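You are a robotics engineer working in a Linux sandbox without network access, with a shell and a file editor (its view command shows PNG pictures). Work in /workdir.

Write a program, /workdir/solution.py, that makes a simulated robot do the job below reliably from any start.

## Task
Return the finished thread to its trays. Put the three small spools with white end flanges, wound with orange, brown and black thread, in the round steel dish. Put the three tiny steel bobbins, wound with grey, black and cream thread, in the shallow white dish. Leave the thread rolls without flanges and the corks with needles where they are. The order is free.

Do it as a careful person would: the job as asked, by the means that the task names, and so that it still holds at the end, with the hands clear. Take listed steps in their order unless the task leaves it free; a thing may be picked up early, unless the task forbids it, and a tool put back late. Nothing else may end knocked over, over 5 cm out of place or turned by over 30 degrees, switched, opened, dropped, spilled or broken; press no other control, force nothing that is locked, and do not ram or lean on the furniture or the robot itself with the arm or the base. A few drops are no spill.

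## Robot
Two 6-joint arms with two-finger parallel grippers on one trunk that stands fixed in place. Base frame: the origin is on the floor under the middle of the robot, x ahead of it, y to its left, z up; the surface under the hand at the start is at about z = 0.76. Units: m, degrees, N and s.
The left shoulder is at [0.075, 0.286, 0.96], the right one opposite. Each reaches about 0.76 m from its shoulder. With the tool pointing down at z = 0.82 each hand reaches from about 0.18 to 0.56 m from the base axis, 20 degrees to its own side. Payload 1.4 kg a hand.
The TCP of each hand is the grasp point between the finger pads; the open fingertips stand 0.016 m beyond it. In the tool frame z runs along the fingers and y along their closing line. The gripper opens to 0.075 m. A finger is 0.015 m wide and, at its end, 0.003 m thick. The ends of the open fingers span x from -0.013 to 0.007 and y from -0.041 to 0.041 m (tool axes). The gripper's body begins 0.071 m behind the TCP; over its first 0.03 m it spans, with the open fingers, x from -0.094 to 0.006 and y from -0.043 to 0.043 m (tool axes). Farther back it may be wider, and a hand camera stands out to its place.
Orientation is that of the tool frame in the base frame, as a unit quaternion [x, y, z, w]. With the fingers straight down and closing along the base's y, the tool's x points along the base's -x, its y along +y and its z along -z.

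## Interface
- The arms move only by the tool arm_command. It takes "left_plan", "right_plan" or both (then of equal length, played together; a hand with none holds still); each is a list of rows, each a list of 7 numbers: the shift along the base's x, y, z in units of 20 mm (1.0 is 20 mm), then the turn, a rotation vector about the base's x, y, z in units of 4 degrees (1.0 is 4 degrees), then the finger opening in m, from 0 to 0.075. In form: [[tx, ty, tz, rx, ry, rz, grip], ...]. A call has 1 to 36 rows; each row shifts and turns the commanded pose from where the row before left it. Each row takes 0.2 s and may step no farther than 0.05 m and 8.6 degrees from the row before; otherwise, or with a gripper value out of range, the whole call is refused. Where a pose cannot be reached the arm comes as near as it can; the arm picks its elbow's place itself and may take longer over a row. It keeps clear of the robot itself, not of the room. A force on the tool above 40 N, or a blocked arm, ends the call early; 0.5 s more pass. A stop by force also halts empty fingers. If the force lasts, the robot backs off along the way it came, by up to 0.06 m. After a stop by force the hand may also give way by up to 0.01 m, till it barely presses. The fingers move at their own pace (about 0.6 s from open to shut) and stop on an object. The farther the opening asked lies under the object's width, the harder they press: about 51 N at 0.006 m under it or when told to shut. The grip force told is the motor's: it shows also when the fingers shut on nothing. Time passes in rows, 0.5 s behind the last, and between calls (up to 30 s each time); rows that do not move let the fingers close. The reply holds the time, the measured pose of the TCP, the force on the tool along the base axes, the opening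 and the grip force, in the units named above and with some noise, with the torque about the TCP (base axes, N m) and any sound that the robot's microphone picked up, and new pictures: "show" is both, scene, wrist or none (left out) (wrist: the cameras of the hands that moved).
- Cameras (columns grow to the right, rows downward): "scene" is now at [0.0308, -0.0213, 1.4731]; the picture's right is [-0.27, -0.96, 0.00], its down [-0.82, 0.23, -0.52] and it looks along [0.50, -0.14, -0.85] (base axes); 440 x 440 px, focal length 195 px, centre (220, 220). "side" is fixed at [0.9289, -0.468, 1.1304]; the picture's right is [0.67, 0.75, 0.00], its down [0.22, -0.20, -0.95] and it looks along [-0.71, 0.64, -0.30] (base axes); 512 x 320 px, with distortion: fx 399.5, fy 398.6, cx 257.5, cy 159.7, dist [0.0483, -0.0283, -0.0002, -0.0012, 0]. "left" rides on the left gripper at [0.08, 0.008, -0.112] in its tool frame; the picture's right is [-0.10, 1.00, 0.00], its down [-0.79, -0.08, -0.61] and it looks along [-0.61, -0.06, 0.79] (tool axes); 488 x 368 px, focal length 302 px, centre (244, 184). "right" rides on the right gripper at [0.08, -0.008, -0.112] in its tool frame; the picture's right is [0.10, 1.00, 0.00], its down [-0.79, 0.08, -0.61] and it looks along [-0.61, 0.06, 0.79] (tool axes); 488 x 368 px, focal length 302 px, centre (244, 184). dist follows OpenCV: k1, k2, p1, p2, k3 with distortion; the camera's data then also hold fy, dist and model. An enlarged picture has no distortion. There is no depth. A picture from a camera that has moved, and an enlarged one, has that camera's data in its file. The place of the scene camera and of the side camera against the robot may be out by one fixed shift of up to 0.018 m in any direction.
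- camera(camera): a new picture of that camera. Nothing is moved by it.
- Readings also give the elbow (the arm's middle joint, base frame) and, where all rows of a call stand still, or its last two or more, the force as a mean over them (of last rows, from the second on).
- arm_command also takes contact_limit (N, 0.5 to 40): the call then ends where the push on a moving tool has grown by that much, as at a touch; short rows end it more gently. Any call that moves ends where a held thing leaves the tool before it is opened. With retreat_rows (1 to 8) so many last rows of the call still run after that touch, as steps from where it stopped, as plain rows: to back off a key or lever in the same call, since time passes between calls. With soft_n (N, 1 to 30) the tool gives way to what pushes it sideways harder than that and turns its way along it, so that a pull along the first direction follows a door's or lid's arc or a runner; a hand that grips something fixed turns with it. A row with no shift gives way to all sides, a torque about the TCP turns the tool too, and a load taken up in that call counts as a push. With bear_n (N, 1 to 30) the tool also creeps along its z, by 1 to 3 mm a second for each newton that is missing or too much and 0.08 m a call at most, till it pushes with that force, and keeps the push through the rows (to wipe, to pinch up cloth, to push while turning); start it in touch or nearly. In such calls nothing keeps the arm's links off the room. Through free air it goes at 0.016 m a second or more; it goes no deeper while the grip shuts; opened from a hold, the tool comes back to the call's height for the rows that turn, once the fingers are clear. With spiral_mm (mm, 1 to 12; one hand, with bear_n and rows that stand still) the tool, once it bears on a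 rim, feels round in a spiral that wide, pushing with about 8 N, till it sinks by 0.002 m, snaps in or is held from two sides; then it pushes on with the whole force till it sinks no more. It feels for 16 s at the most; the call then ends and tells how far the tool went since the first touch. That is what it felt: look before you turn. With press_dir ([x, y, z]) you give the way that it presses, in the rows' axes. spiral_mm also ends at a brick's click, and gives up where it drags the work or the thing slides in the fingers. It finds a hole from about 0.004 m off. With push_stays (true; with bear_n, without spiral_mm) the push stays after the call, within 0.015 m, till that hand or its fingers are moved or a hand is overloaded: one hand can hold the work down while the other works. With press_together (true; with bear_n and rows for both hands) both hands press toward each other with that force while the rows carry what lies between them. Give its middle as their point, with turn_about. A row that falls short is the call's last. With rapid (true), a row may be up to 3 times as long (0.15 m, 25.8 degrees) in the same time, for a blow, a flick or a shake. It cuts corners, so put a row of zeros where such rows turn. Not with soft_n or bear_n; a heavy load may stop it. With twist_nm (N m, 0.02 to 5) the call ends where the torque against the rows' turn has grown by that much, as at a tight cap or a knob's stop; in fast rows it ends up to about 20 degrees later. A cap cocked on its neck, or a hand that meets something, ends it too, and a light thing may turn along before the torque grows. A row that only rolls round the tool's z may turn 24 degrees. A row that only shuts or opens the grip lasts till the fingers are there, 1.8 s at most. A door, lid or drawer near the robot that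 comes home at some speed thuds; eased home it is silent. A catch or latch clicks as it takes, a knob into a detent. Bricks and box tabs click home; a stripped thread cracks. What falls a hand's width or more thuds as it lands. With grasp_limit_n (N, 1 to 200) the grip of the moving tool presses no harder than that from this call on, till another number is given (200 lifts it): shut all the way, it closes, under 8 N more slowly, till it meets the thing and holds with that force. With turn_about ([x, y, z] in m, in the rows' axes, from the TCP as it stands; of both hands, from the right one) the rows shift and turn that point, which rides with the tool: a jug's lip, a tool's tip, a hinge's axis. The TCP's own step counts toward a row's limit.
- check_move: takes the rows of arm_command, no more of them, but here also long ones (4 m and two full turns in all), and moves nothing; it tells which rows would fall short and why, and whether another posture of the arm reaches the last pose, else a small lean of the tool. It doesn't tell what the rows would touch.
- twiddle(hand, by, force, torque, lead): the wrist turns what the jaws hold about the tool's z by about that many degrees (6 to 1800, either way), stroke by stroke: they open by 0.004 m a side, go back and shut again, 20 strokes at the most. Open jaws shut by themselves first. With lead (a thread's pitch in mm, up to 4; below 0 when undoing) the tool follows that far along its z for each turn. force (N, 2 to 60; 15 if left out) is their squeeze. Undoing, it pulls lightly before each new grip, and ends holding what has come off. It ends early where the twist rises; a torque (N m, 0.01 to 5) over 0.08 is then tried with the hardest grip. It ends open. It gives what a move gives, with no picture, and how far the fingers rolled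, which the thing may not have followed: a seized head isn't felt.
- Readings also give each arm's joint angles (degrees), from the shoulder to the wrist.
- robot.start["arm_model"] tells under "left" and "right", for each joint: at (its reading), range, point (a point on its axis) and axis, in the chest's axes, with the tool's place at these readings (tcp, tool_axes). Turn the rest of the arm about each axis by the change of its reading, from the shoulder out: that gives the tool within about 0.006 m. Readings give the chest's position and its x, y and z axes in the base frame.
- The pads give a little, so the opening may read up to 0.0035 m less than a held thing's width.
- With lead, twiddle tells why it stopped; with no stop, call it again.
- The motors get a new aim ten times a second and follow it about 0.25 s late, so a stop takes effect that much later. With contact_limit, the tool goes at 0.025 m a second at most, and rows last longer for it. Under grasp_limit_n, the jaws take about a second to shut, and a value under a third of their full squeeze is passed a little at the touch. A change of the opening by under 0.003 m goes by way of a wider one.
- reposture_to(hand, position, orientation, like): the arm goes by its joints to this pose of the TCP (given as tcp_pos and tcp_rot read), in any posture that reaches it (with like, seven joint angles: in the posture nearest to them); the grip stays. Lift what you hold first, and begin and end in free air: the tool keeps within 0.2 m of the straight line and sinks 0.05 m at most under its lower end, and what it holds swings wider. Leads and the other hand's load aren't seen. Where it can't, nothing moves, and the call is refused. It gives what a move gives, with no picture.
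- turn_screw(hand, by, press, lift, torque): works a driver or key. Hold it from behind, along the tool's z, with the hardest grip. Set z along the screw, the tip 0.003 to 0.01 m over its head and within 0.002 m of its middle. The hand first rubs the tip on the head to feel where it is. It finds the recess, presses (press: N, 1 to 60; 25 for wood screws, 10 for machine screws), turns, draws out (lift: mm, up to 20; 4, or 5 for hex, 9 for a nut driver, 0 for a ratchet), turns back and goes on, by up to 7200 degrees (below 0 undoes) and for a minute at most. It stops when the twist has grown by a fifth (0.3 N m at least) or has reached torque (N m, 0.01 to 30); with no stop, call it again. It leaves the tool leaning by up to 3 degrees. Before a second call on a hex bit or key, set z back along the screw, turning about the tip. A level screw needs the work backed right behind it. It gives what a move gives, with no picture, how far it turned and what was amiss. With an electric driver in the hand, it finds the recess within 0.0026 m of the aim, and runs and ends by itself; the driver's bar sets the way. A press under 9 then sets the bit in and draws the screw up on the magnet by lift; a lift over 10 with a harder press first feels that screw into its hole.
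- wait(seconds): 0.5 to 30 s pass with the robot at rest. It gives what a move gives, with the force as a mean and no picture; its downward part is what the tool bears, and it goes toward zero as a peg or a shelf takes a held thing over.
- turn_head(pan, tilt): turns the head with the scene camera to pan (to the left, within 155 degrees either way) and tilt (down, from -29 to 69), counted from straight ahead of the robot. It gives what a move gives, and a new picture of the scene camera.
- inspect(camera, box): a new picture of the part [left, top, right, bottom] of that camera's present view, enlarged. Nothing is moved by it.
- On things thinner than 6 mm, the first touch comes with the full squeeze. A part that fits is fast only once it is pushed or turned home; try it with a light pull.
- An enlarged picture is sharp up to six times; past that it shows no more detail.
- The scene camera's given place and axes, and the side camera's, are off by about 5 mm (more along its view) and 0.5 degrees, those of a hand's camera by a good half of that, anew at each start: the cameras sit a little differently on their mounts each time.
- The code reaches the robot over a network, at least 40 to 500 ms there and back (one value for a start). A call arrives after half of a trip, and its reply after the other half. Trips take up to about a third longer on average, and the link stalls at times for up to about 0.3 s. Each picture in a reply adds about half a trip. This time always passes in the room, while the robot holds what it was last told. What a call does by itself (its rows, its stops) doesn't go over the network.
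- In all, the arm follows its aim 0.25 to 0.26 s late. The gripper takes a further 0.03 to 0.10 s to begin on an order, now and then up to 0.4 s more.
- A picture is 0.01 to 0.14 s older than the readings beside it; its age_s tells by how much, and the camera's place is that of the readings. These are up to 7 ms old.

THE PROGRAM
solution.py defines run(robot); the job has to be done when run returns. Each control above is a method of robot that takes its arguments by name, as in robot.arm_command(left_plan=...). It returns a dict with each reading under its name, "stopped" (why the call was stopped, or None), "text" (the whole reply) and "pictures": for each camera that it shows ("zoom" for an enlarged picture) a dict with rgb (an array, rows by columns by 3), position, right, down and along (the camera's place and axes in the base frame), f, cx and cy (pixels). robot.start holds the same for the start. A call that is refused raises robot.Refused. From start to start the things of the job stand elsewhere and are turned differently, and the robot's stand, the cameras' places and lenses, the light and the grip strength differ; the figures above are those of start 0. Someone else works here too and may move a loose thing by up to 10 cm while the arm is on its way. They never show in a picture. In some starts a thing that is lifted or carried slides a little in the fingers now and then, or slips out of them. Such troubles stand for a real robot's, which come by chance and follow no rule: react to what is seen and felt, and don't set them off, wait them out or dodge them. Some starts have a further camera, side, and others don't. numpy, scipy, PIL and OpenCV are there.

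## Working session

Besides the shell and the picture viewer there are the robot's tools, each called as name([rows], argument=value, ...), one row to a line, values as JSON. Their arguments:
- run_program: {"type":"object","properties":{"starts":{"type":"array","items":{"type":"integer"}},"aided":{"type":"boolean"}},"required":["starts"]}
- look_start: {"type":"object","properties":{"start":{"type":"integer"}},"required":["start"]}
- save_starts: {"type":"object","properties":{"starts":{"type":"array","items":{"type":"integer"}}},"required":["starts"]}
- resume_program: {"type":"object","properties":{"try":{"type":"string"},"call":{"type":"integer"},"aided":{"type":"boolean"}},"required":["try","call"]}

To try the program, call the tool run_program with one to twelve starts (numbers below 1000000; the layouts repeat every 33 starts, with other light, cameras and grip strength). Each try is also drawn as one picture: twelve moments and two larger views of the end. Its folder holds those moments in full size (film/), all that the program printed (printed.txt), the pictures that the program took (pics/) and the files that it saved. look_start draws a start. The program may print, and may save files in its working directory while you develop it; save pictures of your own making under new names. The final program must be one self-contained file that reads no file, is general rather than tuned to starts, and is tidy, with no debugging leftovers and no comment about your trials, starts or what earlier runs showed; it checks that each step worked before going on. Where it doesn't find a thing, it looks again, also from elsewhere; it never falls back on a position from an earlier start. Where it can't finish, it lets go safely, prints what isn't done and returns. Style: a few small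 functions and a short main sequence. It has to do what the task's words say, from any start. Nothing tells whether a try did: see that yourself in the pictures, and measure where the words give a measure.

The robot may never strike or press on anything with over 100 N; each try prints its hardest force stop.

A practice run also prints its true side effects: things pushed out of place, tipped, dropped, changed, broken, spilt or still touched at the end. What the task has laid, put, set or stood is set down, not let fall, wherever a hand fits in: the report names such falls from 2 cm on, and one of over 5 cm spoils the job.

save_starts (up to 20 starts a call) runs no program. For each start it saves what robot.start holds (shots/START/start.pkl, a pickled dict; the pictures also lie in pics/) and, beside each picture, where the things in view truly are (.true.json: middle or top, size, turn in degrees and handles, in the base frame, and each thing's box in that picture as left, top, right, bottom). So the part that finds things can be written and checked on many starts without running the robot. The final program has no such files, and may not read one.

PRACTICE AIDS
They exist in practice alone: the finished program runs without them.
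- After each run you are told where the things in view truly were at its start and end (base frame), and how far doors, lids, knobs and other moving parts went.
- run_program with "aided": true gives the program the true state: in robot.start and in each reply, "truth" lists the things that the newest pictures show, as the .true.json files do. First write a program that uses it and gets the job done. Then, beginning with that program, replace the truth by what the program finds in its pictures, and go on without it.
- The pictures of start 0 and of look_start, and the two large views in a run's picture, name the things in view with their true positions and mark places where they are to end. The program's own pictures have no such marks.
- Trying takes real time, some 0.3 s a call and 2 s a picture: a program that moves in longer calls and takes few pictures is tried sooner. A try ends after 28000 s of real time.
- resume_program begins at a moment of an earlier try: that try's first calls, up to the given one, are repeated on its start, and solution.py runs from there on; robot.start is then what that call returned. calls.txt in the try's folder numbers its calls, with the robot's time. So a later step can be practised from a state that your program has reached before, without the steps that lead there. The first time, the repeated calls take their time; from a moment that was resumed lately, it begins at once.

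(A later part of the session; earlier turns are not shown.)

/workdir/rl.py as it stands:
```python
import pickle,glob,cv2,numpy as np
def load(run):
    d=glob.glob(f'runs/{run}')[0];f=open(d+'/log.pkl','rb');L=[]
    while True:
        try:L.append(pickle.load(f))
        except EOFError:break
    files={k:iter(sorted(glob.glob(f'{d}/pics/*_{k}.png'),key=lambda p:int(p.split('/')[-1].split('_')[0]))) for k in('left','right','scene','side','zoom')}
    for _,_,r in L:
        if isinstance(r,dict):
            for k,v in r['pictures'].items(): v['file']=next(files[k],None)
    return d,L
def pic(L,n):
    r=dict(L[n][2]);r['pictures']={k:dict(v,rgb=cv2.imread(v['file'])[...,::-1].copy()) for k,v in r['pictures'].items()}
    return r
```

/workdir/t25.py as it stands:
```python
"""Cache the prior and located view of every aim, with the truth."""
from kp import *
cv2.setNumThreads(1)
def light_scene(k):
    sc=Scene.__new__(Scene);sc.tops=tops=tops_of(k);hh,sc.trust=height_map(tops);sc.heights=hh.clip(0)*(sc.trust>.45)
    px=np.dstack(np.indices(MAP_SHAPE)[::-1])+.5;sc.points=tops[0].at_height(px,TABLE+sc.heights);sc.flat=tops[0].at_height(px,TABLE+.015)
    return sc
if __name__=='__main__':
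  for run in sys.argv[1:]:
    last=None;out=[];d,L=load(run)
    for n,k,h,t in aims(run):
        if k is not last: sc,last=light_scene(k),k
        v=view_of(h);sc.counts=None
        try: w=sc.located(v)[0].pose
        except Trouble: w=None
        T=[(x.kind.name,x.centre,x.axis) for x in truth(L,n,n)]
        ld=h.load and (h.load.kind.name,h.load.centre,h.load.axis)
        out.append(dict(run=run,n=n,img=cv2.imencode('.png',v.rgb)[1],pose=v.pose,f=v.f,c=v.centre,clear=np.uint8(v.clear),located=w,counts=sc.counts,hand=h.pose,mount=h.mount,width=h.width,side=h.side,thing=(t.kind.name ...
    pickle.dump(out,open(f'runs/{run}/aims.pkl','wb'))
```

```bash
cd /workdir && sed -n 420,700p core.py
```

```text
        if (pan, tilt) not in self.corrections:
            aligned = align_pair(tops([frame(), frame()]), (pan, -pan))
            self.corrections[pan, tilt] = np.matmul(level_pair(tops(aligned)), aligned)
        views = tops(self.corrections[pan, tilt])
        return Scene(views, self.earliest.setdefault((pan, tilt), views[0]))


class Scene:
    """What the head sees: the table's relief, the dish for each kind of reel, and the reels."""

    def __init__(self, tops, earliest):
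        self.tops = tops
        heights, self.trust = height_map(tops)
        self.heights = heights.clip(0) * (self.trust > 0.45)
        pixels = np.dstack(np.indices(MAP_SHAPE)[::-1]) + 0.5
        self.points, self.flat = (np.float32(tops[0].at_height(pixels, TABLE + height)) for height in (self.heights, 0.015))
        self.changed = blur((texture(tops[0].rgb) - texture(earliest.rgb)) ** 2, 6) > 0.7
        self.dishes = {kind: find_dish(dish, tops) for kind, dish in HOME.items()}
        self.matches, self.reels = {}, []
        bumps = cv2.morphologyEx(self.heights, cv2.MORPH_TOPHAT, np.ones((45, 45)))
        self.find_reels(SPOOL, blur(self.heights, 6) > 0.014)
        self.find_reels(BOBBIN, (blur(bumps, 3) > 0.005) & (blur(self.heights, 3) < 0.028))

    def find_reels(self, kind, right_height):
        """Add the matches for this kind. Less proof is asked in its dish and where the picture has changed."""
        top = self.tops[0]
        in_dish = top.uncovered([self.dishes[kind].surface(0.01)], 0) == 0
        odds = np.where(self.changed | in_dish, 1.5, right_height) * top.uncovered([reel.surface(0.005) for reel in self.reels], 4)
        guesses = [self.grounded(guess) for guess in candidates(kind, top, 24, odds)]
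        fits = [fitted(guess, self.tops, 0.0015, 0.002, 0.1, 200) for guess in guesses]
        self.debug = getattr(self, "debug", []) + list(zip(guesses, fits))
        for guess, reel in zip(guesses, fits):
            end_in_sight = min(abs(reel.axis @ unit(top.eye - reel.centre)), 0.5)
            reel.score = guess.score * (0.5 + np.mean([view.support(reel) for view in self.tops])) * (0.8 + 0.4 * end_in_sight)
        found = self.matches[kind] = []
        for reel in sorted(fits, key=lambda reel: -reel.score):
            if not any(other.covers(reel.centre, 0.003) for other in found):
                found.append(self.grounded(reel))
        self.reels += [reel for reel in found if reel.score > LIKELY]

    def grounded(self, reel):
        """The reel shifted along the line of sight till it rests on the table or in the dish that it is seen in."""
        top, floor = self.tops[0], TABLE
        if abs(reel.axis[2]) < 0.25 or abs(reel.axis[2]) > 0.95:
            reel = replace(reel, axis=unit(reel.axis * [1, 1, 0]) if abs(reel.axis[2]) < 0.25 else UP)
        floor += sum(dish.kind.floor[1] for dish in self.dishes.values() if dish.covers(reel.centre, 0))
        return replace(reel, centre=top.at_height(top.project(reel.centre), floor + reel.extent(UP)))

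    def at_home(self, reel):
        dish = self.dishes[reel.kind]
        return norm((reel.centre - dish.centre)[:2]) < dish.kind.radius - 0.01

    def count(self, kind):
        return sum(reel.kind == kind and self.at_home(reel) for reel in self.reels)

    def strays(self, kind):
        return [reel for reel in self.matches[kind] if not self.at_home(reel)]

    def shortfall(self):
        """What is not done yet, in words."""
        outside = {kind: sum(reel.score > CERTAIN for reel in self.strays(kind)) for kind in HOME}
        return "; ".join(f"{self.count(kind)} of {COUNT} {kind.name}s seen in the {dish.name}, {outside[kind]} outside it"
                         for kind, dish in HOME.items() if self.count(kind) < COUNT or outside[kind])

    def room(self, without=None):
        """The free room between the known things and the rest of the relief, rid of its specks."""
        surfaces = {thing: thing.surface(VOXEL / 2) for thing in (*self.dishes.values(), *self.reels, without) if thing}
        heights = ndimage.percentile_filter((self.heights * self.tops[0].uncovered(surfaces.values(), 4))[::2, ::2], 33, 7)
        solid = heights > 0.003
        clutter = self.tops[0].at_height(2 * np.argwhere(solid)[:, ::-1], TABLE + heights[solid])
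        surfaces.pop(without, None)
        return Room(np.concatenate([clutter, *surfaces.values()]))

    @cached_property
    def landmarks(self):
        grey = np.log(self.tops[0].rgb.mean(axis=2, dtype=np.float32) + 40)
        corners = cv2.goodFeaturesToTrack(blur(grey, 1), 1500, 0.002, 9, mask=np.uint8(self.trust > 0.55), blockSize=9)
        return corners[:, 0].astype(int)

    def sightings(self, view, ground, shrink, half, reach):
        """Landmarks of the map and the pixels where the view shows them, sought within reach of where they should be."""
        pixels = np.float32(view.project(ground[::shrink, ::shrink]))
        usable = sample(view.clear, pixels) > 0.9
        seen = texture(sample(blur(view.rgb, 0.4 * shrink), pixels)) * usable
        known = texture(blur(self.tops[0].rgb, 0.4 * shrink)[::shrink, ::shrink])
        points, spots = [], []
        for col, row in self.landmarks // shrink:
            if usable[row, col]:
                patch, window = (cv2.getRectSubPix(image, (2 * size + 1,) * 2, (float(col), float(row)))
                                 for image, size in ((known, half), (seen, half + reach)))
                scores = cv2.matchTemplate(window, patch, cv2.TM_CCORR) / np.sum(patch ** 2)
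                _, best, _, at = cv2.minMaxLoc(scores)
                if best > 0.35:
                    points.append(self.points[row * shrink, col * shrink])
                    spots.append(np.add(at, (col, row)) - reach + 0.5)
        if len(points) < 12:
            raise Trouble("the hand's camera does not know this place")
        return np.float64(points), np.float64(sample(pixels, np.array(spots)))

    def located(self, view):
        """A hand's view at its true place, and how many landmarks bear that out."""
        view, first = resected(view, *self.sightings(view, self.flat, 2, 10, 35), 8)
        view, count = resected(view, *self.sightings(view, self.points, 1, 11, 12), 3)
        view, last = resected(view, *self.sightings(view, self.points, 1, 9, 4), 2)
        self.counts = first, count, last
        return view, count


def resected(view, points, pixels, tolerance):
    """The view placed so that as many of the points as possible fall on their pixels."""
    local = (points - view.eye) @ view.pose[:3, :3]
    ok, turn, shift, kept = cv2.solvePnPRansac(local, (pixels - view.centre) / view.f, np.eye(3), None, iterationsCount=3000,
                                               reprojectionError=tolerance / view.f, confidence=0.9999, flags=cv2.SOLVEPNP_AP3P)
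    if not ok or len(kept) < 10:
        raise Trouble("the hand's camera does not know this place")

    def placed(x):
        return replace(view, pose=view.pose @ twist(x))

    def misses(x, kept):
        return np.r_[(placed(x).project(points[kept]) - pixels[kept]).ravel(), x[:3] / 0.1, x[3:] / 0.02]

    x = least_squares(misses, np.zeros(6), args=(kept.ravel(),), x_scale=0.01).x
    x = least_squares(misses, x, args=(slice(None),), loss="cauchy", f_scale=tolerance / 3, x_scale=0.01).x
    return placed(x), np.sum(norm(placed(x).project(points) - pixels) < tolerance)


# ---------------------------------------------------------------- planning

def gripper_parts(opening, step=0.005):
    """Points over the two fingers, the body and the camera, in tool axes."""
    z = np.arange(0.016, -0.062, -step)
    back, thickness = (np.interp(z, FINGER_SECTIONS[:, 0], FINGER_SECTIONS[:, i]) for i in (1, 2))
    finger = np.concatenate([subdivided(np.array([(0.006, 0, h), (0.006, t, h), (b, t, h), (b, 0, h)]), step + t / 2)
                             for h, b, t in zip(z, back, thickness)]) + [0, opening / 2, 0]
    body = np.mgrid[-0.1:0.012:9j, -0.048:0.048:7j, -0.11:-0.066:2j].reshape(3, -1).T
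    camera = np.mgrid[0.072:0.108:3j, -0.022:0.022:3j, -0.14:-0.107:2j].reshape(3, -1).T
    return finger, finger * [1, -1, 1], body, camera


SHUT = np.concatenate(gripper_parts(0))
SPREAD = np.concatenate(gripper_parts(1)) - SHUT


def gripper(opening):
    return SHUT + np.multiply.outer(opening, SPREAD)


class Room:
    """How far each place over the table is from the nearest obstacle; below zero inside one."""

    def __init__(self, points):
        self.shape = np.r_[np.array(MAP_SHAPE) * PIXEL / VOXEL, 60].astype(int)
        self.relief = np.zeros(self.shape[:2], np.float32)
        np.maximum.at(self.relief, self.cells(points)[:2], points[:, 2] - TABLE)
        layers = []
        for z in (np.arange(self.shape[2]) + 0.5) * VOXEL:
            beside = (cv2.distanceTransform(np.uint8(self.relief < z), cv2.DIST_L2, 5) - 0.5) * VOXEL
            layer = np.float32(np.where(self.relief < z, beside, z - self.relief))
            layers.append(np.minimum(layer, layers[-1] + 1.5 * VOXEL) if layers else layer)
        self.distances = np.dstack(layers)

    def cells(self, points):
        index = (points - [*MAP_CORNER, TABLE]) / [-VOXEL, -VOXEL, VOXEL]
        return tuple(np.moveaxis(index.astype(int).clip(0, self.shape - 1), -1, 0))

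    def clearance(self, points):
        return self.distances[self.cells(points)].min(axis=-1)

    def bare_spot(self):
        """A free part of the table that both hands reach."""
        spots = np.mgrid[0.3:0.5:21j, -0.08:0.08:17j, TABLE:TABLE:1j].reshape(3, -1).T
        merit = self.clearance(spots[:, None]).clip(0, 0.055) - 0.05 * norm(spots - spots.mean(axis=0))
        return Thing(BARE_TABLE, spots[merit.argmax()], UP)

    def risk(self, pose, opening):
        """The cost of bringing the fingers to a pose, or away from it."""
        return tight(np.min([self.clearance(carried(backed(pose, d), gripper(opening))) for d in (0, 0.025)], axis=0))


def beyond(value, limit, scale):
    return (np.maximum(value - limit, 0) / scale) ** 2


def tight(clearance):
    return beyond(0.009, clearance, 0.004)


@dataclass
class Plan:
    thing: Thing
    pose: np.ndarray
    opening: float
    cost: float


def plan_grasp(hand, room, reel, yaw):
    """The best way to take the reel with the hand turned to about this yaw."""
    height = reel.extent(UP)
    bite = min(height - 0.002, 0.011)
    sizes = np.array([2 * reel.kind.radius, reel.kind.length])

    def plan(x):
        pose = np.r_[reel.centre, yaw, 0, 0] + x[..., :3] @ np.eye(3, 6, 3)
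        tool = attitude(pose)
        pose[..., :3] -= tool @ [-0.002, 0, 0.016 - bite]
        width = 2 * reel.extent(tool[..., 1])
        opening = np.minimum(width + 0.014 + x[..., 3].clip(-0.008), 0.075)
        lift = (reel.centre[2] - height + 0.0015 - carried(pose, gripper(opening))[..., 2].min(axis=-1)).clip(0)
        pose = raised(pose, lift)
        facing = np.abs(tool[..., 1] @ reel.axis)
        askew = np.minimum(facing ** 2, 1 - facing ** 2) / 0.2 ** 2
        cost = (room.risk(pose, opening) + tight((opening - width) / 2) + (opening - width) / 0.04 + hand.strain(raised(backed(pose, 0.03), 0.04))
                + askew + (lift / (0.4 * height)) ** 2 + (x[..., 1] / 0.4) ** 2 + (x[..., 2] / 0.6) ** 2 + 3 * width / sizes.min() - 3)
        return Plan(reel, pose, opening, cost)

    return plan(best_of(lambda x: -plan(x).cost, [0.4, 0.25, 0.35, 0.004])[0])


def plan_release(hand, scene, room, load, site):
    """The best way to set the load, given in tool axes, down on the floor of a site."""
    radius, floor = site.kind.floor[0], site.centre[2] - site.kind.length / 2 + site.kind.floor[1]
    opening = min(2 * load.extent(np.eye(3)[1]) + 0.008, 0.075)
    hull = load.surface(0.4 * load.kind.radius)
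    others = [(reel.centre - site.centre)[:2] for reel in scene.reels if site.covers(reel.centre, 0)]

    def plan(x):
        pose = np.r_[site.centre, 0, 0, 0] + x * [1, 1, 0, 1, 1, 1]
        tool = attitude(pose)
        pose[..., :3] -= tool @ load.centre
        lowest = [carried(pose, points)[..., 2].min(axis=-1) - floor for points in (hull, gripper(opening))]
        lift = np.abs(x[..., 2]) + 0.004 - np.minimum(*lowest)
        pose = raised(pose, lift)
        slope = np.abs((tool @ load.axis)[..., 2])
        cost = (0.5 * room.risk(pose, opening) + tight(room.clearance(carried(pose, hull)) + 0.003)
                + hand.strain(raised(pose, 0.06)) + ((lowest[0] + lift) / 0.007) ** 2
                + np.minimum(slope ** 2, 1 - slope ** 2) * load.kind.length / 0.005 + 2 * norm(x[..., 4:]) ** 2
                + beyond(norm(x[..., :2]), radius - load.kind.radius, 0.002) + 6 * (0.6 - norm(x[..., :2]) / radius).clip(0))
        if len(others) == 1:
            cost += norm(x[..., :2] - others[0]) / 0.01 - 2.5 * load.kind.radius / 0.01
        return Plan(site, pose, opening, cost + DETOUR * (site.kind == BARE_TABLE))

    return plan(best_of(lambda x: -plan(x).cost, [radius / 2.5, radius / 2.5, 0.004, 1.2, 0.35, 0.3], 1000, 12)[0])


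def in_hand(reel, pose):
    tool = attitude(pose)
    return replace(reel, centre=(reel.centre - pose[:3]) @ tool * [1, 0, 1], axis=reel.axis @ tool)


def choose_release(hand, scene, room, load, origin=None):
    """Into the load's dish; onto a bare spot if it has to be wiped off, or if only the other hand gets to the dish."""
    spot = room.bare_spot()
    direct = plan_release(hand, scene, room, load, spot if hand.sticky else scene.dishes[load.kind])
    if direct.cost < DETOUR or origin is not None and spot.covers(origin, 0.03):
        return direct
    return min(direct, plan_release(hand, scene, room, load, spot), key=lambda plan: plan.cost)


def choose_grasp(hands, scene, room, reel, history):
    """The hand and grasp that make taking the reel and putting it down the easiest; a new grasp before a tried one."""
    options = []
    heading = np.arctan2(reel.axis[1], reel.axis[0] + 1e-9) % (np.pi / 2)
    for hand in hands:
        for yaw in heading + np.arange(-2, 2) * np.pi / 2:
            grasp = plan_grasp(hand, room, reel, yaw)
            grasp.cost += 3 * sum(norm((old.pose - grasp.pose)[:4] * [1, 1, 1, 0.03]) < 0.015 for old in history)
            options.append((hand, grasp))
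    options = sorted(options, key=lambda option: option[1].cost)[:5]
    costs = [grasp.cost + choose_release(hand, scene, room, in_hand(reel, grasp.pose), reel.centre).cost for hand, grasp in options]
    return options[np.argmin(costs)]


def delivered(kind, history):
    return sum(plan.thing.kind == HOME[kind] for plan in history)


def choose_reel(scene, history):
    """The next reel to fetch, if any: the least tried one, spools first and from near to far.
    A match needs the more proof, the fuller its set is by the deliveries and by what is seen in the dish."""
    def tries(reel):
```

```bash
cd /workdir && sed -n 700,971p core.py; cat harness.py; cat ed.py
```

```text
    def tries(reel):
        return sum(reel.covers(plan.thing.centre, 0) for plan in history)

    def proof(reel):
        return reel.score - 0.5 * tries(reel)

    reels = []
    for kind in HOME:
        for rank, reel in enumerate(sorted(scene.strays(kind), key=proof, reverse=True)):
            doubts = sum(rank + count >= COUNT for count in (delivered(kind, history), scene.count(kind)))
            if proof(reel) > (FAINT, LIKELY, CERTAIN)[doubts] and tries(reel) < TRIES:
                reels.append(reel)
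    return min(reels, key=lambda reel: (reel.score < LIKELY, tries(reel), reel.kind != SPOOL, reel.centre[0]), default=None)


# ---------------------------------------------------------------- moving

class Hand:
    """An arm and its gripper. Poses are true ones: the readings, corrected by what the hand's camera saw."""

    def __init__(self, robot, side):
        self.robot, self.side, self.reading = robot, side, robot.start
        self.shoulder = np.r_[robot.start["arm_model"][side]["point"][0][:2], 0] + robot.start["chest position"]
        self.offset, self.skew = np.zeros(3), Rotation.identity()
        self.opening, self.load, self.sticky = self.width, None, False
        self.mount = self.find_mount(View.of(robot.start["pictures"][side]))

    @property
    def width(self):
        return min(self.reading[f"{self.side}_gripper_width"], 0.075)

    @property
    def tool(self):
        rotation = self.skew * Rotation.from_quat(self.reading[f"{self.side}_tcp_rot"])
        return frame(rotation.as_matrix(), self.offset + self.reading[f"{self.side}_tcp_pos"])

    @property
    def pose(self):
        return np.r_[self.tool[:3, 3], Rotation.from_matrix(self.tool[:3, :3] @ DOWN).as_euler("ZXY")]

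    def find_mount(self, view):
        """Where the camera sits on the tool, from where it sees the fingers."""
        view = view.moved(np.linalg.inv(self.tool))
        edge = segments(subdivided(FINGER_EDGE + [0, self.width / 2, 0], 0.002))
        edges = np.r_[edge, edge * [1, -1, 1]]
        shift, _ = best_of(lambda x: view.agreement(edges + x[:, None]), [0.003] * 3, 1500)
        return frame(position=-shift) @ view.pose

    def stretch(self, pose):
        """The arm's span, the wrist's roll and the arm's outward direction at a pose."""
        tool = attitude(pose)
        wrist = pose[..., :3] + tool @ WRIST - self.shoulder
        outward = unit(wrist * [1, 1, 0])
        aside = np.cross(UP, outward)
        hinge = unit(np.cross(aside, tool[..., 2]))
        span = norm(wrist - 0.074 * np.cross(hinge, aside) - 0.02 * outward)
        return span, np.arccos(np.sum(hinge * tool[..., 0], axis=-1).clip(-1, 1)), outward

    def strain(self, pose):
        """The cost of a pose that takes the arm to its limits or its camera too low."""
        span, roll, _ = self.stretch(pose)
        camera_height = attitude(pose)[..., 2, :] @ self.mount[:3, 3]
        return (beyond(span, 0.47, 0.025) + beyond(span, 0.495, 0.003) + beyond(roll, 1.83, 0.05)
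                + beyond(np.abs(pose[..., 3]), 2.6, 0.05) + beyond(0.062, camera_height, 0.014))

    def reachable(self, path):
        """The path, drawn in where it would overstretch the arm."""
        span, _, outward = self.stretch(path)
        return path - (span - 0.505).clip(0)[:, None] * outward @ np.eye(3, 6)

    def command(self, rows, **options):
        plan = {f"{self.side}_plan": [[*map(float, row), float(self.opening)] for row in rows]}
        self.reading = self.robot.arm_command(**plan, grasp_limit_n=8, **options)
        if self.load and self.width < 0.003:
            self.load, self.sticky = None, False
            raise Trouble("the fingers are empty")
        if self.reading["stopped"]:
            raise Trouble(f"the {self.side} arm was stopped: {self.reading['stopped']}")

    def grip(self, opening):
        self.opening = opening
        self.command(np.zeros((3, 6)))

    def let_go(self):
        """Open, draw back and feel that the fingers are empty. A load that clung before is wiped off on the table."""
        load, self.load = self.load, None
        self.grip(min(self.width + 0.009, 0.075))
        if self.sticky:
            self.wipe()
        self.shift(raised(backed(self.pose, 0.045), 0.012), tries=1)
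        self.grip(0)
        self.sticky = self.width > 0.005
        if self.sticky:
            self.load = load
            raise Trouble(f"the {load.kind.name} clings to a finger")

    def wipe(self):
        pressed, stroke = raised(self.pose, -0.012), 0.024 * unit(self.tool[:2, 1]) @ np.eye(2, 6)
        self.opening = min(self.width + 0.025, 0.075)
        self.move(pressed, pressed + stroke, pressed - stroke, raised(pressed, 0.012), step=0.008)

    def move(self, *goals, step=0.03):
        """Go through the goals, and end with a fading wiggle that frees the joints from their friction."""
        scale = np.repeat([1, 0.3], 3)
        path = subdivided(np.array([self.pose, *goals]) * scale, step) / scale
        path[1:] = self.reachable(path[1:])
        turns = Rotation.from_matrix(attitude(path[1:]) @ np.swapaxes(attitude(path[:-1]), 1, 2))
        outward = self.stretch(path[-1])[2]
        wiggle = np.outer(np.diff([0, 0, 1.1, -1.1, 0.85, -0.7, 0.55, -0.4, 0]), WIGGLE @ [outward, np.cross(UP, outward), UP])
        rows = np.r_[np.c_[np.diff(path[:, :3], axis=0), turns.as_rotvec(degrees=True)], wiggle] / np.repeat([0.02, 4], 3)
        for first in range(0, len(rows), 36):
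            self.command(rows[first:first + 36])

    def shift(self, goal, tolerance=0.002, tries=2):
        """Go slowly to the goal without turning; tells what is still missing."""
        for _ in range(tries):
            if norm((goal - self.pose)[:3]) > tolerance:
                self.move(np.r_[goal[:3], self.pose[3:]], step=0.008)
        return (goal - self.pose)[:3]

    def travel(self, room, goal):
        """Rise as far as needed to clear what is on the way, then go over the goal."""
        body = np.concatenate([gripper(max(self.width, self.opening)), *self.held()])
        path = np.linspace(self.pose, goal, 25)
        path[:, 2] = max(goal[2], self.pose[2])
        while room.clearance(carried(self.reachable(path), body)).min() < 0.025 and path[0, 2] < TABLE + 0.14:
            path = raised(path, 0.005)
        self.shift(path[0], 0.008)
        self.move(path[-1])
        if norm((self.pose - path[-1])[:3]) > 0.04:
            raise Trouble(f"the {self.side} arm does not get there")

    def held(self):
        return [self.load.surface(0.005)] if self.load else []

    def park(self):
        """Go up and aside, out of the head's view."""
        rest = np.array([0.33, np.copysign(0.37, self.shoulder[1]), TABLE + 0.13, 0, 0, 0])
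        if norm((self.pose - rest)[:3]) > 0.04:
            self.shift(backed(self.pose, 0.03), tries=1)
            self.move(np.r_[self.pose[:2], max(self.pose[2], rest[2]), self.pose[3:]], rest)
        if norm((self.pose - rest)[:3]) > 0.04:
            self.reading = self.robot.reposture_to(hand=self.side, position=raised(rest, 0.02)[:3].tolist(), orientation=[0, 1, 0, 0])

    def correct(self, tool):
        """Take this for the tool's true frame, unless the readings cannot be that far out."""
        offset = self.offset + (tool - self.tool)[:3, 3]
        skew = Rotation.from_matrix(tool[:3, :3] @ self.tool[:3, :3].T) * self.skew
        if norm(offset) > 0.036 or skew.magnitude() > np.radians(12):
            raise Trouble("the hand's camera does not know this place")
        self.offset, self.skew = offset, skew

    def look(self, scene):
        """Take a picture and correct the hand's pose by the landmarks in it; tells whether there were enough."""
        self.command(np.zeros((1, 6)), show="wrist")
        view = replace(View.of(self.reading["pictures"][self.side]), pose=self.mount)
        view.clear = view.uncovered([*gripper_parts(self.width)[:3], *self.held()], 7)
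        sure = False
        scene.counts = None
        with suppress(Trouble):
            located, count = scene.located(view.moved(self.tool))
            if count >= 50:
                self.correct(located.pose @ np.linalg.inv(self.mount))
                sure = True
        return view.moved(self.tool), sure

    def aim_at(self, scene, thing):
        """Make sure that the thing is where the head saw it, and correct the hand's pose by its outline."""
        view, sure = self.look(scene)
        if thing.kind == BARE_TABLE:
            return
        if thing.kind in HOME:
            seen = fitted(thing, [view], *((0.003, 0.0005) if sure else (0.006, 0.004)), 0, 1600)
        else:
            seen = fitted(thing, [view, view.shrunk(2), view.shrunk(4)], 0.007, 0.006, 0.05, 1600, carried(self.pose, WRIST)[0])
        if seen.score < thing.kind.likeness:
            raise Trouble(f"the {thing.kind.name} is not where it was")
        self.correct(twist([*np.cross(seen.axis, thing.axis), *thing.centre]) @ frame(position=-seen.centre) @ self.tool)


# ---------------------------------------------------------------- the job

def pick_up(hand, scene, room, grasp):
    reel, near = grasp.thing, backed(grasp.pose, 0.03)
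    hand.opening = grasp.opening
    hand.travel(room, raised(near, 0.04))
    for height in (0.04, 0.01):
        hand.move(raised(near, height))
        hand.aim_at(scene, reel)
    hand.shift(backed(grasp.pose, 2 * reel.extent(UP) + 0.002), 0.0015)
    hand.aim_at(scene, reel)
    hand.shift(backed(grasp.pose, 2 * reel.extent(UP)), 0.0025)
    if norm(hand.shift(grasp.pose)) > 0.008:
        raise Trouble(f"the fingers do not get down to the {reel.kind.name}")
    hand.load = in_hand(reel, hand.pose)
    hand.grip(0)
    if min(abs(hand.width - size) for size in (2 * reel.kind.radius, reel.kind.length)) > 0.005:
        hand.let_go()
        raise Trouble(f"the fingers did not close on the {reel.kind.name}")


def put_down(hand, scene, room, release):
    hand.travel(room, raised(release.pose, 0.045))
    for height in (0.045, 0.03):
        hand.move(raised(release.pose, height), step=0.015)
        hand.aim_at(scene, release.thing)
    hand.shift(raised(release.pose, 0.025), tries=1)
    if norm(hand.shift(release.pose, 0.005, tries=1)) > 0.016:
        raise Trouble(f"the {hand.load.kind.name} does not get down")
    hand.let_go()


def look_around(head, hands, history):
    """Survey the table; from further outlooks while a reel is missing and none is clearly seen to fetch."""
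    def promise(scene):
        reel = choose_reel(scene, history)
        return reel.score if reel else not scene.shortfall()

    for hand in hands:
        hand.park()
    scenes, all_delivered = [], all(delivered(kind, history) >= COUNT for kind in HOME)
    for outlook in OUTLOOKS:
        with suppress(Trouble):
            scenes.append(scene := head.survey(*outlook))
            if any(hand.load for hand in hands) or promise(scene) > LIKELY or all_delivered and not scene.shortfall():
                return scene
    if not scenes:
        raise Trouble("the dishes are not in sight")
    return max(scenes, key=promise)


def carry_one(hands, scene, history):
    """Put down the reel that a hand still holds, or else fetch the next one. Tells whether there was one."""
    hand, origin = max(hands, key=lambda hand: bool(hand.load)), None
    reel = None if hand.load else choose_reel(scene, history)
    room = scene.room(reel)
    if reel:
        (hand, grasp), origin = choose_grasp(hands, scene, room, reel, history), reel.centre
        history.append(grasp)
        pick_up(hand, scene, room, grasp)
    if not hand.load:
        return False
    release = choose_release(hand, scene, room, hand.load, origin)
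    put_down(hand, scene, room, release)
    history.append(release)
    return True


def stand_clear(hand, scene):
    """Leave what the hand still holds on the bare table, and take the hand away."""
    with suppress(Trouble, hand.robot.Refused):
        if hand.load:
            room = scene.room()
            put_down(hand, scene, room, plan_release(hand, scene, room, hand.load, room.bare_spot()))
    with suppress(Trouble, hand.robot.Refused):
        hand.park()


def run(robot):
    head, hands = Head(robot), [Hand(robot, side) for side in ("left", "right")]
    scene, history = None, []
    for _ in range(ROUNDS):
        try:
            scene = look_around(head, hands, history)
            if not carry_one(hands, scene, history):
                break
        except (Trouble, robot.Refused) as trouble:
            print(f"Looking again: {trouble}")
    for hand in hands:
        stand_clear(hand, scene)
    shortfall = scene.shortfall() if scene else "the dishes were not found"
    print(f"Not done: {shortfall}" if shortfall else "Done: all spools and bobbins are in their dishes")


# ================================================================ DEV HARNESS
import pickle as _pk, time as _time, traceback as _tb
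np.set_printoptions(precision=1, suppress=True, linewidth=200)
_run = run
_STATE = dict(n=0, t=0, out=None)
def _say(*a):
    print('[%d %.0fs]' % (_STATE['n'], _STATE['t']), *a, file=_STATE['out'], flush=True)
def _p(pose): return np.r_[pose[:2] * 1e3, (pose[2] - TABLE) * 1e3, np.degrees(pose[3:])]
class _Rec:
    def __init__(s, robot):
        s.r, s.start, s.Refused, s.f = robot, robot.start, robot.Refused, open('log.pkl', 'wb')
        s.dump('start', {}, robot.start)
    def dump(s, name, kw, r):
        if isinstance(r, dict):
            r = dict(r); r['pictures'] = {k: {a: b for a, b in v.items() if a != 'rgb'} for k, v in r.get('pictures', {}).items()}
            _STATE['t'] = r.get('time_s', _STATE['t'])
        _pk.dump((name, kw, r), s.f); s.f.flush()
    def __getattr__(s, name):
        def call(**kw):
            _STATE['n'] += 1
            try: r = getattr(s.r, name)(**kw)
            except s.r.Refused as e:
                s.dump(name, kw, str(e)); _say('REFUSED', e); raise
            s.dump(name, kw, r)
            if r.get('stopped') or 'sound' in r['text'] or 'short' in r['text']: _say('NOTE', r.get('stopped'), [l for l in r['text'].split('\n') if 'sound' in l or 'short' in l])
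            return r
        return call
def _wrap(owner, name, after):
    f = owner[name] if isinstance(owner, dict) else getattr(owner, name)
    def g(*a, **k):
        r = f(*a, **k); after(r, *a, **k); return r
    owner.__setitem__(name, g) if isinstance(owner, dict) else setattr(owner, name, g)
def _th(t): return '%s%s%s %.2f' % (t.kind.name[:2], _p(np.r_[t.centre]), 'U' if abs(t.axis[2]) > .9 else '%d/%d' % (np.degrees(np.arctan2(t.axis[1], t.axis[0])) % 180, np.degrees(np.arcsin(t.axis[2]))), t.score)
_wrap(Head, 'survey', lambda r, *a: _say('SCENE', a[1:3], ' | '.join(_th(t) for t in [*r.dishes.values(), *r.reels])))
_wrap(globals(), 'choose_grasp', lambda r, *a: _say('GRASP', r[0].side, _p(r[1].pose), 'open %.0f cost %.1f' % (r[1].opening * 1e3, r[1].cost)))
_wrap(globals(), 'plan_release', lambda r, h, *a: h.load and _say('RELEASE', r.thing.kind.name, _p(r.pose), 'cost %.1f' % r.cost))
_wrap(Hand, 'look', lambda r, h, *a: _say('  look', a[0].counts and [int(c) for c in a[0].counts], 'off', h.offset * 1e3, 'skew', h.skew.as_rotvec(degrees=True), 'at', _p(h.pose)))
_wrap(Hand, 'shift', lambda r, h, g, *a, **k: _say('  shift z%.0f' % ((g[2] - TABLE) * 1e3), (_p(h.pose) - _p(g))[:3], 'F', h.reading[h.side + '_force']))
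_wrap(Hand, 'grip', lambda r, h, o: _say('  grip %.1f -> %.1f' % (o * 1e3, h.width * 1e3), _p(h.pose)))
_wrap(globals(), 'fitted', lambda r, t, v, *a, **k: v[0].clear is not None and _say('  fit', t.kind.name, (r.centre - t.centre) * 1e3, '%.2f %.2f' % (r.score, v[0].support(r))))
_wrap(Trouble, '__init__', lambda r, s, *a: 'know this' in a[0] or _say('TROUBLE', *a))
def _plain(t): return t and (t.kind.name, t.centre, t.axis, t.score)
def _keep(*a): _pk.dump(a, _STATE['keep']); _STATE['keep'].flush()
_wrap(Head, 'survey', lambda r, *a: _keep('scene', _STATE['n'], [(cv2.imencode('.png', t.rgb)[1], t.pose, t.f, t.centre) for t in r.tops], [_plain(t) for t in [*r.dishes.values(), *r.reels]]))
_aim = Hand.aim_at
def _aim_at(h, scene, thing, *a, **k):
    _keep('aim', _STATE['n'] + 1, h.side, h.mount, h.offset, h.skew.as_rotvec(), _plain(h.load), _plain(thing))
    return _aim(h, scene, thing, *a, **k)
Hand.aim_at = _aim_at
def run(robot):
    _STATE['keep'] = open('keep.pkl', 'wb')
    _STATE['out'] = open('dev.txt', 'w')
    try: _run(_Rec(robot))
    except Exception: print(_tb.format_exc())
def edit(*pairs,f='core.py'):
    s=open(f).read()
    for a,b in zip(pairs[::2],pairs[1::2]):
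        assert s.count(a)==1,(s.count(a),a)
        s=s.replace(a,b)
    open(f,'w').write(s)
def between(a,b,new,f='core.py'):
    s=open(f).read();assert s.count(a)==1,(s.count(a),a);i=s.index(a);j=s.index(b,i+1) if b else len(s)
    open(f,'w').write(s[:i]+new+s[j:])
```

```bash
cd /workdir && cp core.py core_v12.py && cat t43.py && cat kp.py && cat tr.sh && ls runs | tail -30
```

```text
"""Landmark fixes of each approach, all from the first look's prior."""
from t25 import *
from multiprocessing import Pool
import os
def make(k,loss_prior):
    def resected(view, points, pixels, tolerance):
        local = (points - view.eye) @ view.pose[:3, :3]
        ok, turn, shift, kept = cv2.solvePnPRansac(local, (pixels - view.centre) / view.f, np.eye(3), None, iterationsCount=3000, reprojectionError=tolerance / view.f, confidence=0.9999, flags=cv2.SOLVEPNP_AP3P)
        if not ok or len(kept) < 10: raise Trouble("x")
        placed=lambda x: replace(view, pose=view.pose @ twist(x))
        misses=lambda x,kept: np.r_[(placed(x).project(points[kept]) - pixels[kept]).ravel(), np.tile(np.r_[x[:3] / 0.1, x[3:] / 0.02],k)]
        x = least_squares(misses, np.zeros(6), args=(kept.ravel(),), x_scale=0.01).x
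        x = least_squares(misses, x, args=(slice(None),), loss="cauchy", f_scale=tolerance / 3, x_scale=0.01).x
        return placed(x), np.sum(norm(placed(x).project(points) - pixels) < tolerance)
    return resected
def job(run):
    last=None;o=[]
    for n,k,h,t in aims(run):
        if h.load: continue
        if k is not last: sc,last=light_scene(k),k;first=h.offset,h.skew;o.append([])
        h.offset,h.skew=first;v=view_of(h);r={}
        try:s1=sc.sightings(v,sc.flat,2,10,35)
        except Trouble: continue
        for name,ks,anch in(('old',(1,1,1),0),('a',(30,4,4),1),('b',(100,16,16),1)):
            try:
                w,c1=make(ks[0],0)(v,*s1,8)
                w,c2=make(ks[1],0)(v if anch else w,*sc.sightings(w,sc.points,1,11,12),3)
                w,c3=make(ks[2],0)(v if anch else w,*sc.sightings(w,sc.points,1,9,4),2)
                r[name]=((w.pose@np.linalg.inv(h.mount))[:3,3]-h.reading[h.side+'_tcp_pos'])*1e3,(c1,c2,c3)
            except Trouble: r[name]=np.full(3,np.nan),(0,0,0)
        o[-1].append((run,n,t.kind.name,r))
    return o
if __name__=='__main__':
    if not os.path.exists('v/r43.pkl'):
        with Pool(2) as p: R=sum(p.map(job,[f.split('/')[1] for f in sorted(glob.glob('runs/017_*/aims.pkl'))]+['011_start%d'%s for s in(2,3,4,6,9,10)],1),[])
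        pickle.dump(R,open('v/r43.pkl','wb'))
    R=pickle.load(open('v/r43.pkl','rb'))
    for m in('old','a','b'):
        E=[]
        for ap in R:
            if len(ap)==3:
                P=np.array([l[3][m][0] for l in ap]);med=np.nanmedian(P,0)
                E+=[(norm(p-med),*l[3][m][1],i) for i,(p,l) in enumerate(zip(P,ap))]
                if np.nanmax(norm(P-med))>5: print('   ',m,ap[0][:3],[(p.round().tolist(),int(l[3][m][1][1])) for p,l in zip(P,ap)])
        E=np.array(E)
        for lo,hi in((10,30),(30,45),(45,70),(70,999)):
            e=E[(E[:,2]>=lo)&(E[:,2]<hi),0];print(m,lo,len(e),np.nanpercentile(e,[50,90,100]))
from rl import *
from core import *
import core,sys,time
from mont import mont
np.set_printoptions(precision=1,suppress=True,linewidth=200)
KN={k.name:k for k in (SPOOL,BOBBIN,STEEL_DISH,WHITE_DISH,BARE_TABLE)}
TK={'thread spool':SPOOL,'bobbin':BOBBIN,'bobbin dish':STEEL_DISH,'button dish':WHITE_DISH}
def th(t): return t and Thing(KN[t[0]],*t[1:])
def keeps(d):
    f=open(d+'/keep.pkl','rb')
    while True:
        try:yield pickle.load(f)
        except EOFError:return
def tops_of(k): return [View(cv2.imdecode(t[0],1),*t[1:]) for t in k[2]]
def aims(run):
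    d,L=load(run)
    for k in keeps(d):
        if k[0]=='scene': sc=k;continue
        _,n,side,mount,off,skew,ld,thing=k
        if n>=len(L) or side not in L[n][2]['pictures']: continue
        h=Hand.__new__(Hand);h.side,h.reading,h.mount,h.offset,h.skew,h.load=side,pic(L,n),mount,off,Rotation.from_rotvec(skew),th(ld)
        h.command=lambda *a,**k:None;h.shoulder=np.array([.06,.3 if side=='left' else -.3,.96])
        yield n,sc,h,th(thing)
def view_of(h):
    view=replace(View.of(h.reading['pictures'][h.side]),pose=h.mount)
    view.clear=view.uncovered([*gripper_parts(h.width)[:3],*h.held()],7)
    return view.moved(h.tool)
def draw(v,things,cols=((0,0,255),(0,255,0)),text='',sc=1):
    im=cv2.resize(v.rgb[...,::-1],None,fx=sc,fy=sc,interpolation=cv2.INTER_CUBIC)
    if v.clear is not None: cv2.drawContours(im,[c*sc for c in cv2.findContours(np.uint8(v.clear),cv2.RETR_LIST,cv2.CHAIN_APPROX_SIMPLE)[0]],-1,(255,100,0),1)
    for t,c in zip(things,list(cols)+[cols[-1]]*20):
        for p in v.drawn(t.outline(v.eye))[0]: cv2.circle(im,tuple(int(x) for x in p*sc),1,c,-1)
    cv2.putText(im,text,(4,im.shape[0]-8),0,.55,(0,255,255),1)
    return im
def truth(L,a,b):
    T={}
    for n in range(max(a,0),b+1):
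        for t in L[n][2].get('truth',[]):
            if t['name'] in TK: T[t['name'],tuple(np.round(np.array(t['centre'])/.004))]=t
    o=[]
    for t in T.values():
        y=np.radians(t['yaw']+90);tl=np.radians(t['tilt'])
        o.append(Thing(TK[t['name']],np.array(t['centre']),np.array([np.cos(y)*np.sin(tl),np.sin(y)*np.sin(tl),np.cos(tl)])))
    return o
for r in "$@"; do echo == $r; grep -v "shift z13[0-9] \[0. 0. 0" runs/$r/dev.txt | grep -v SCENE | grep -B${B:-3} TROUBLE | cut -c1-${W:-200}; done
010_start20
010_start27
010_start8
011_start10
011_start11
011_start12
011_start13
011_start2
011_start27
011_start3
011_start4
011_start5
011_start6
011_start7
011_start9
012_start12
013_start12
014_start12
015_start12
016_start12
017_start11
017_start12
017_start13
017_start16
017_start21
017_start22
017_start27
017_start3
017_start31
017_start7
```

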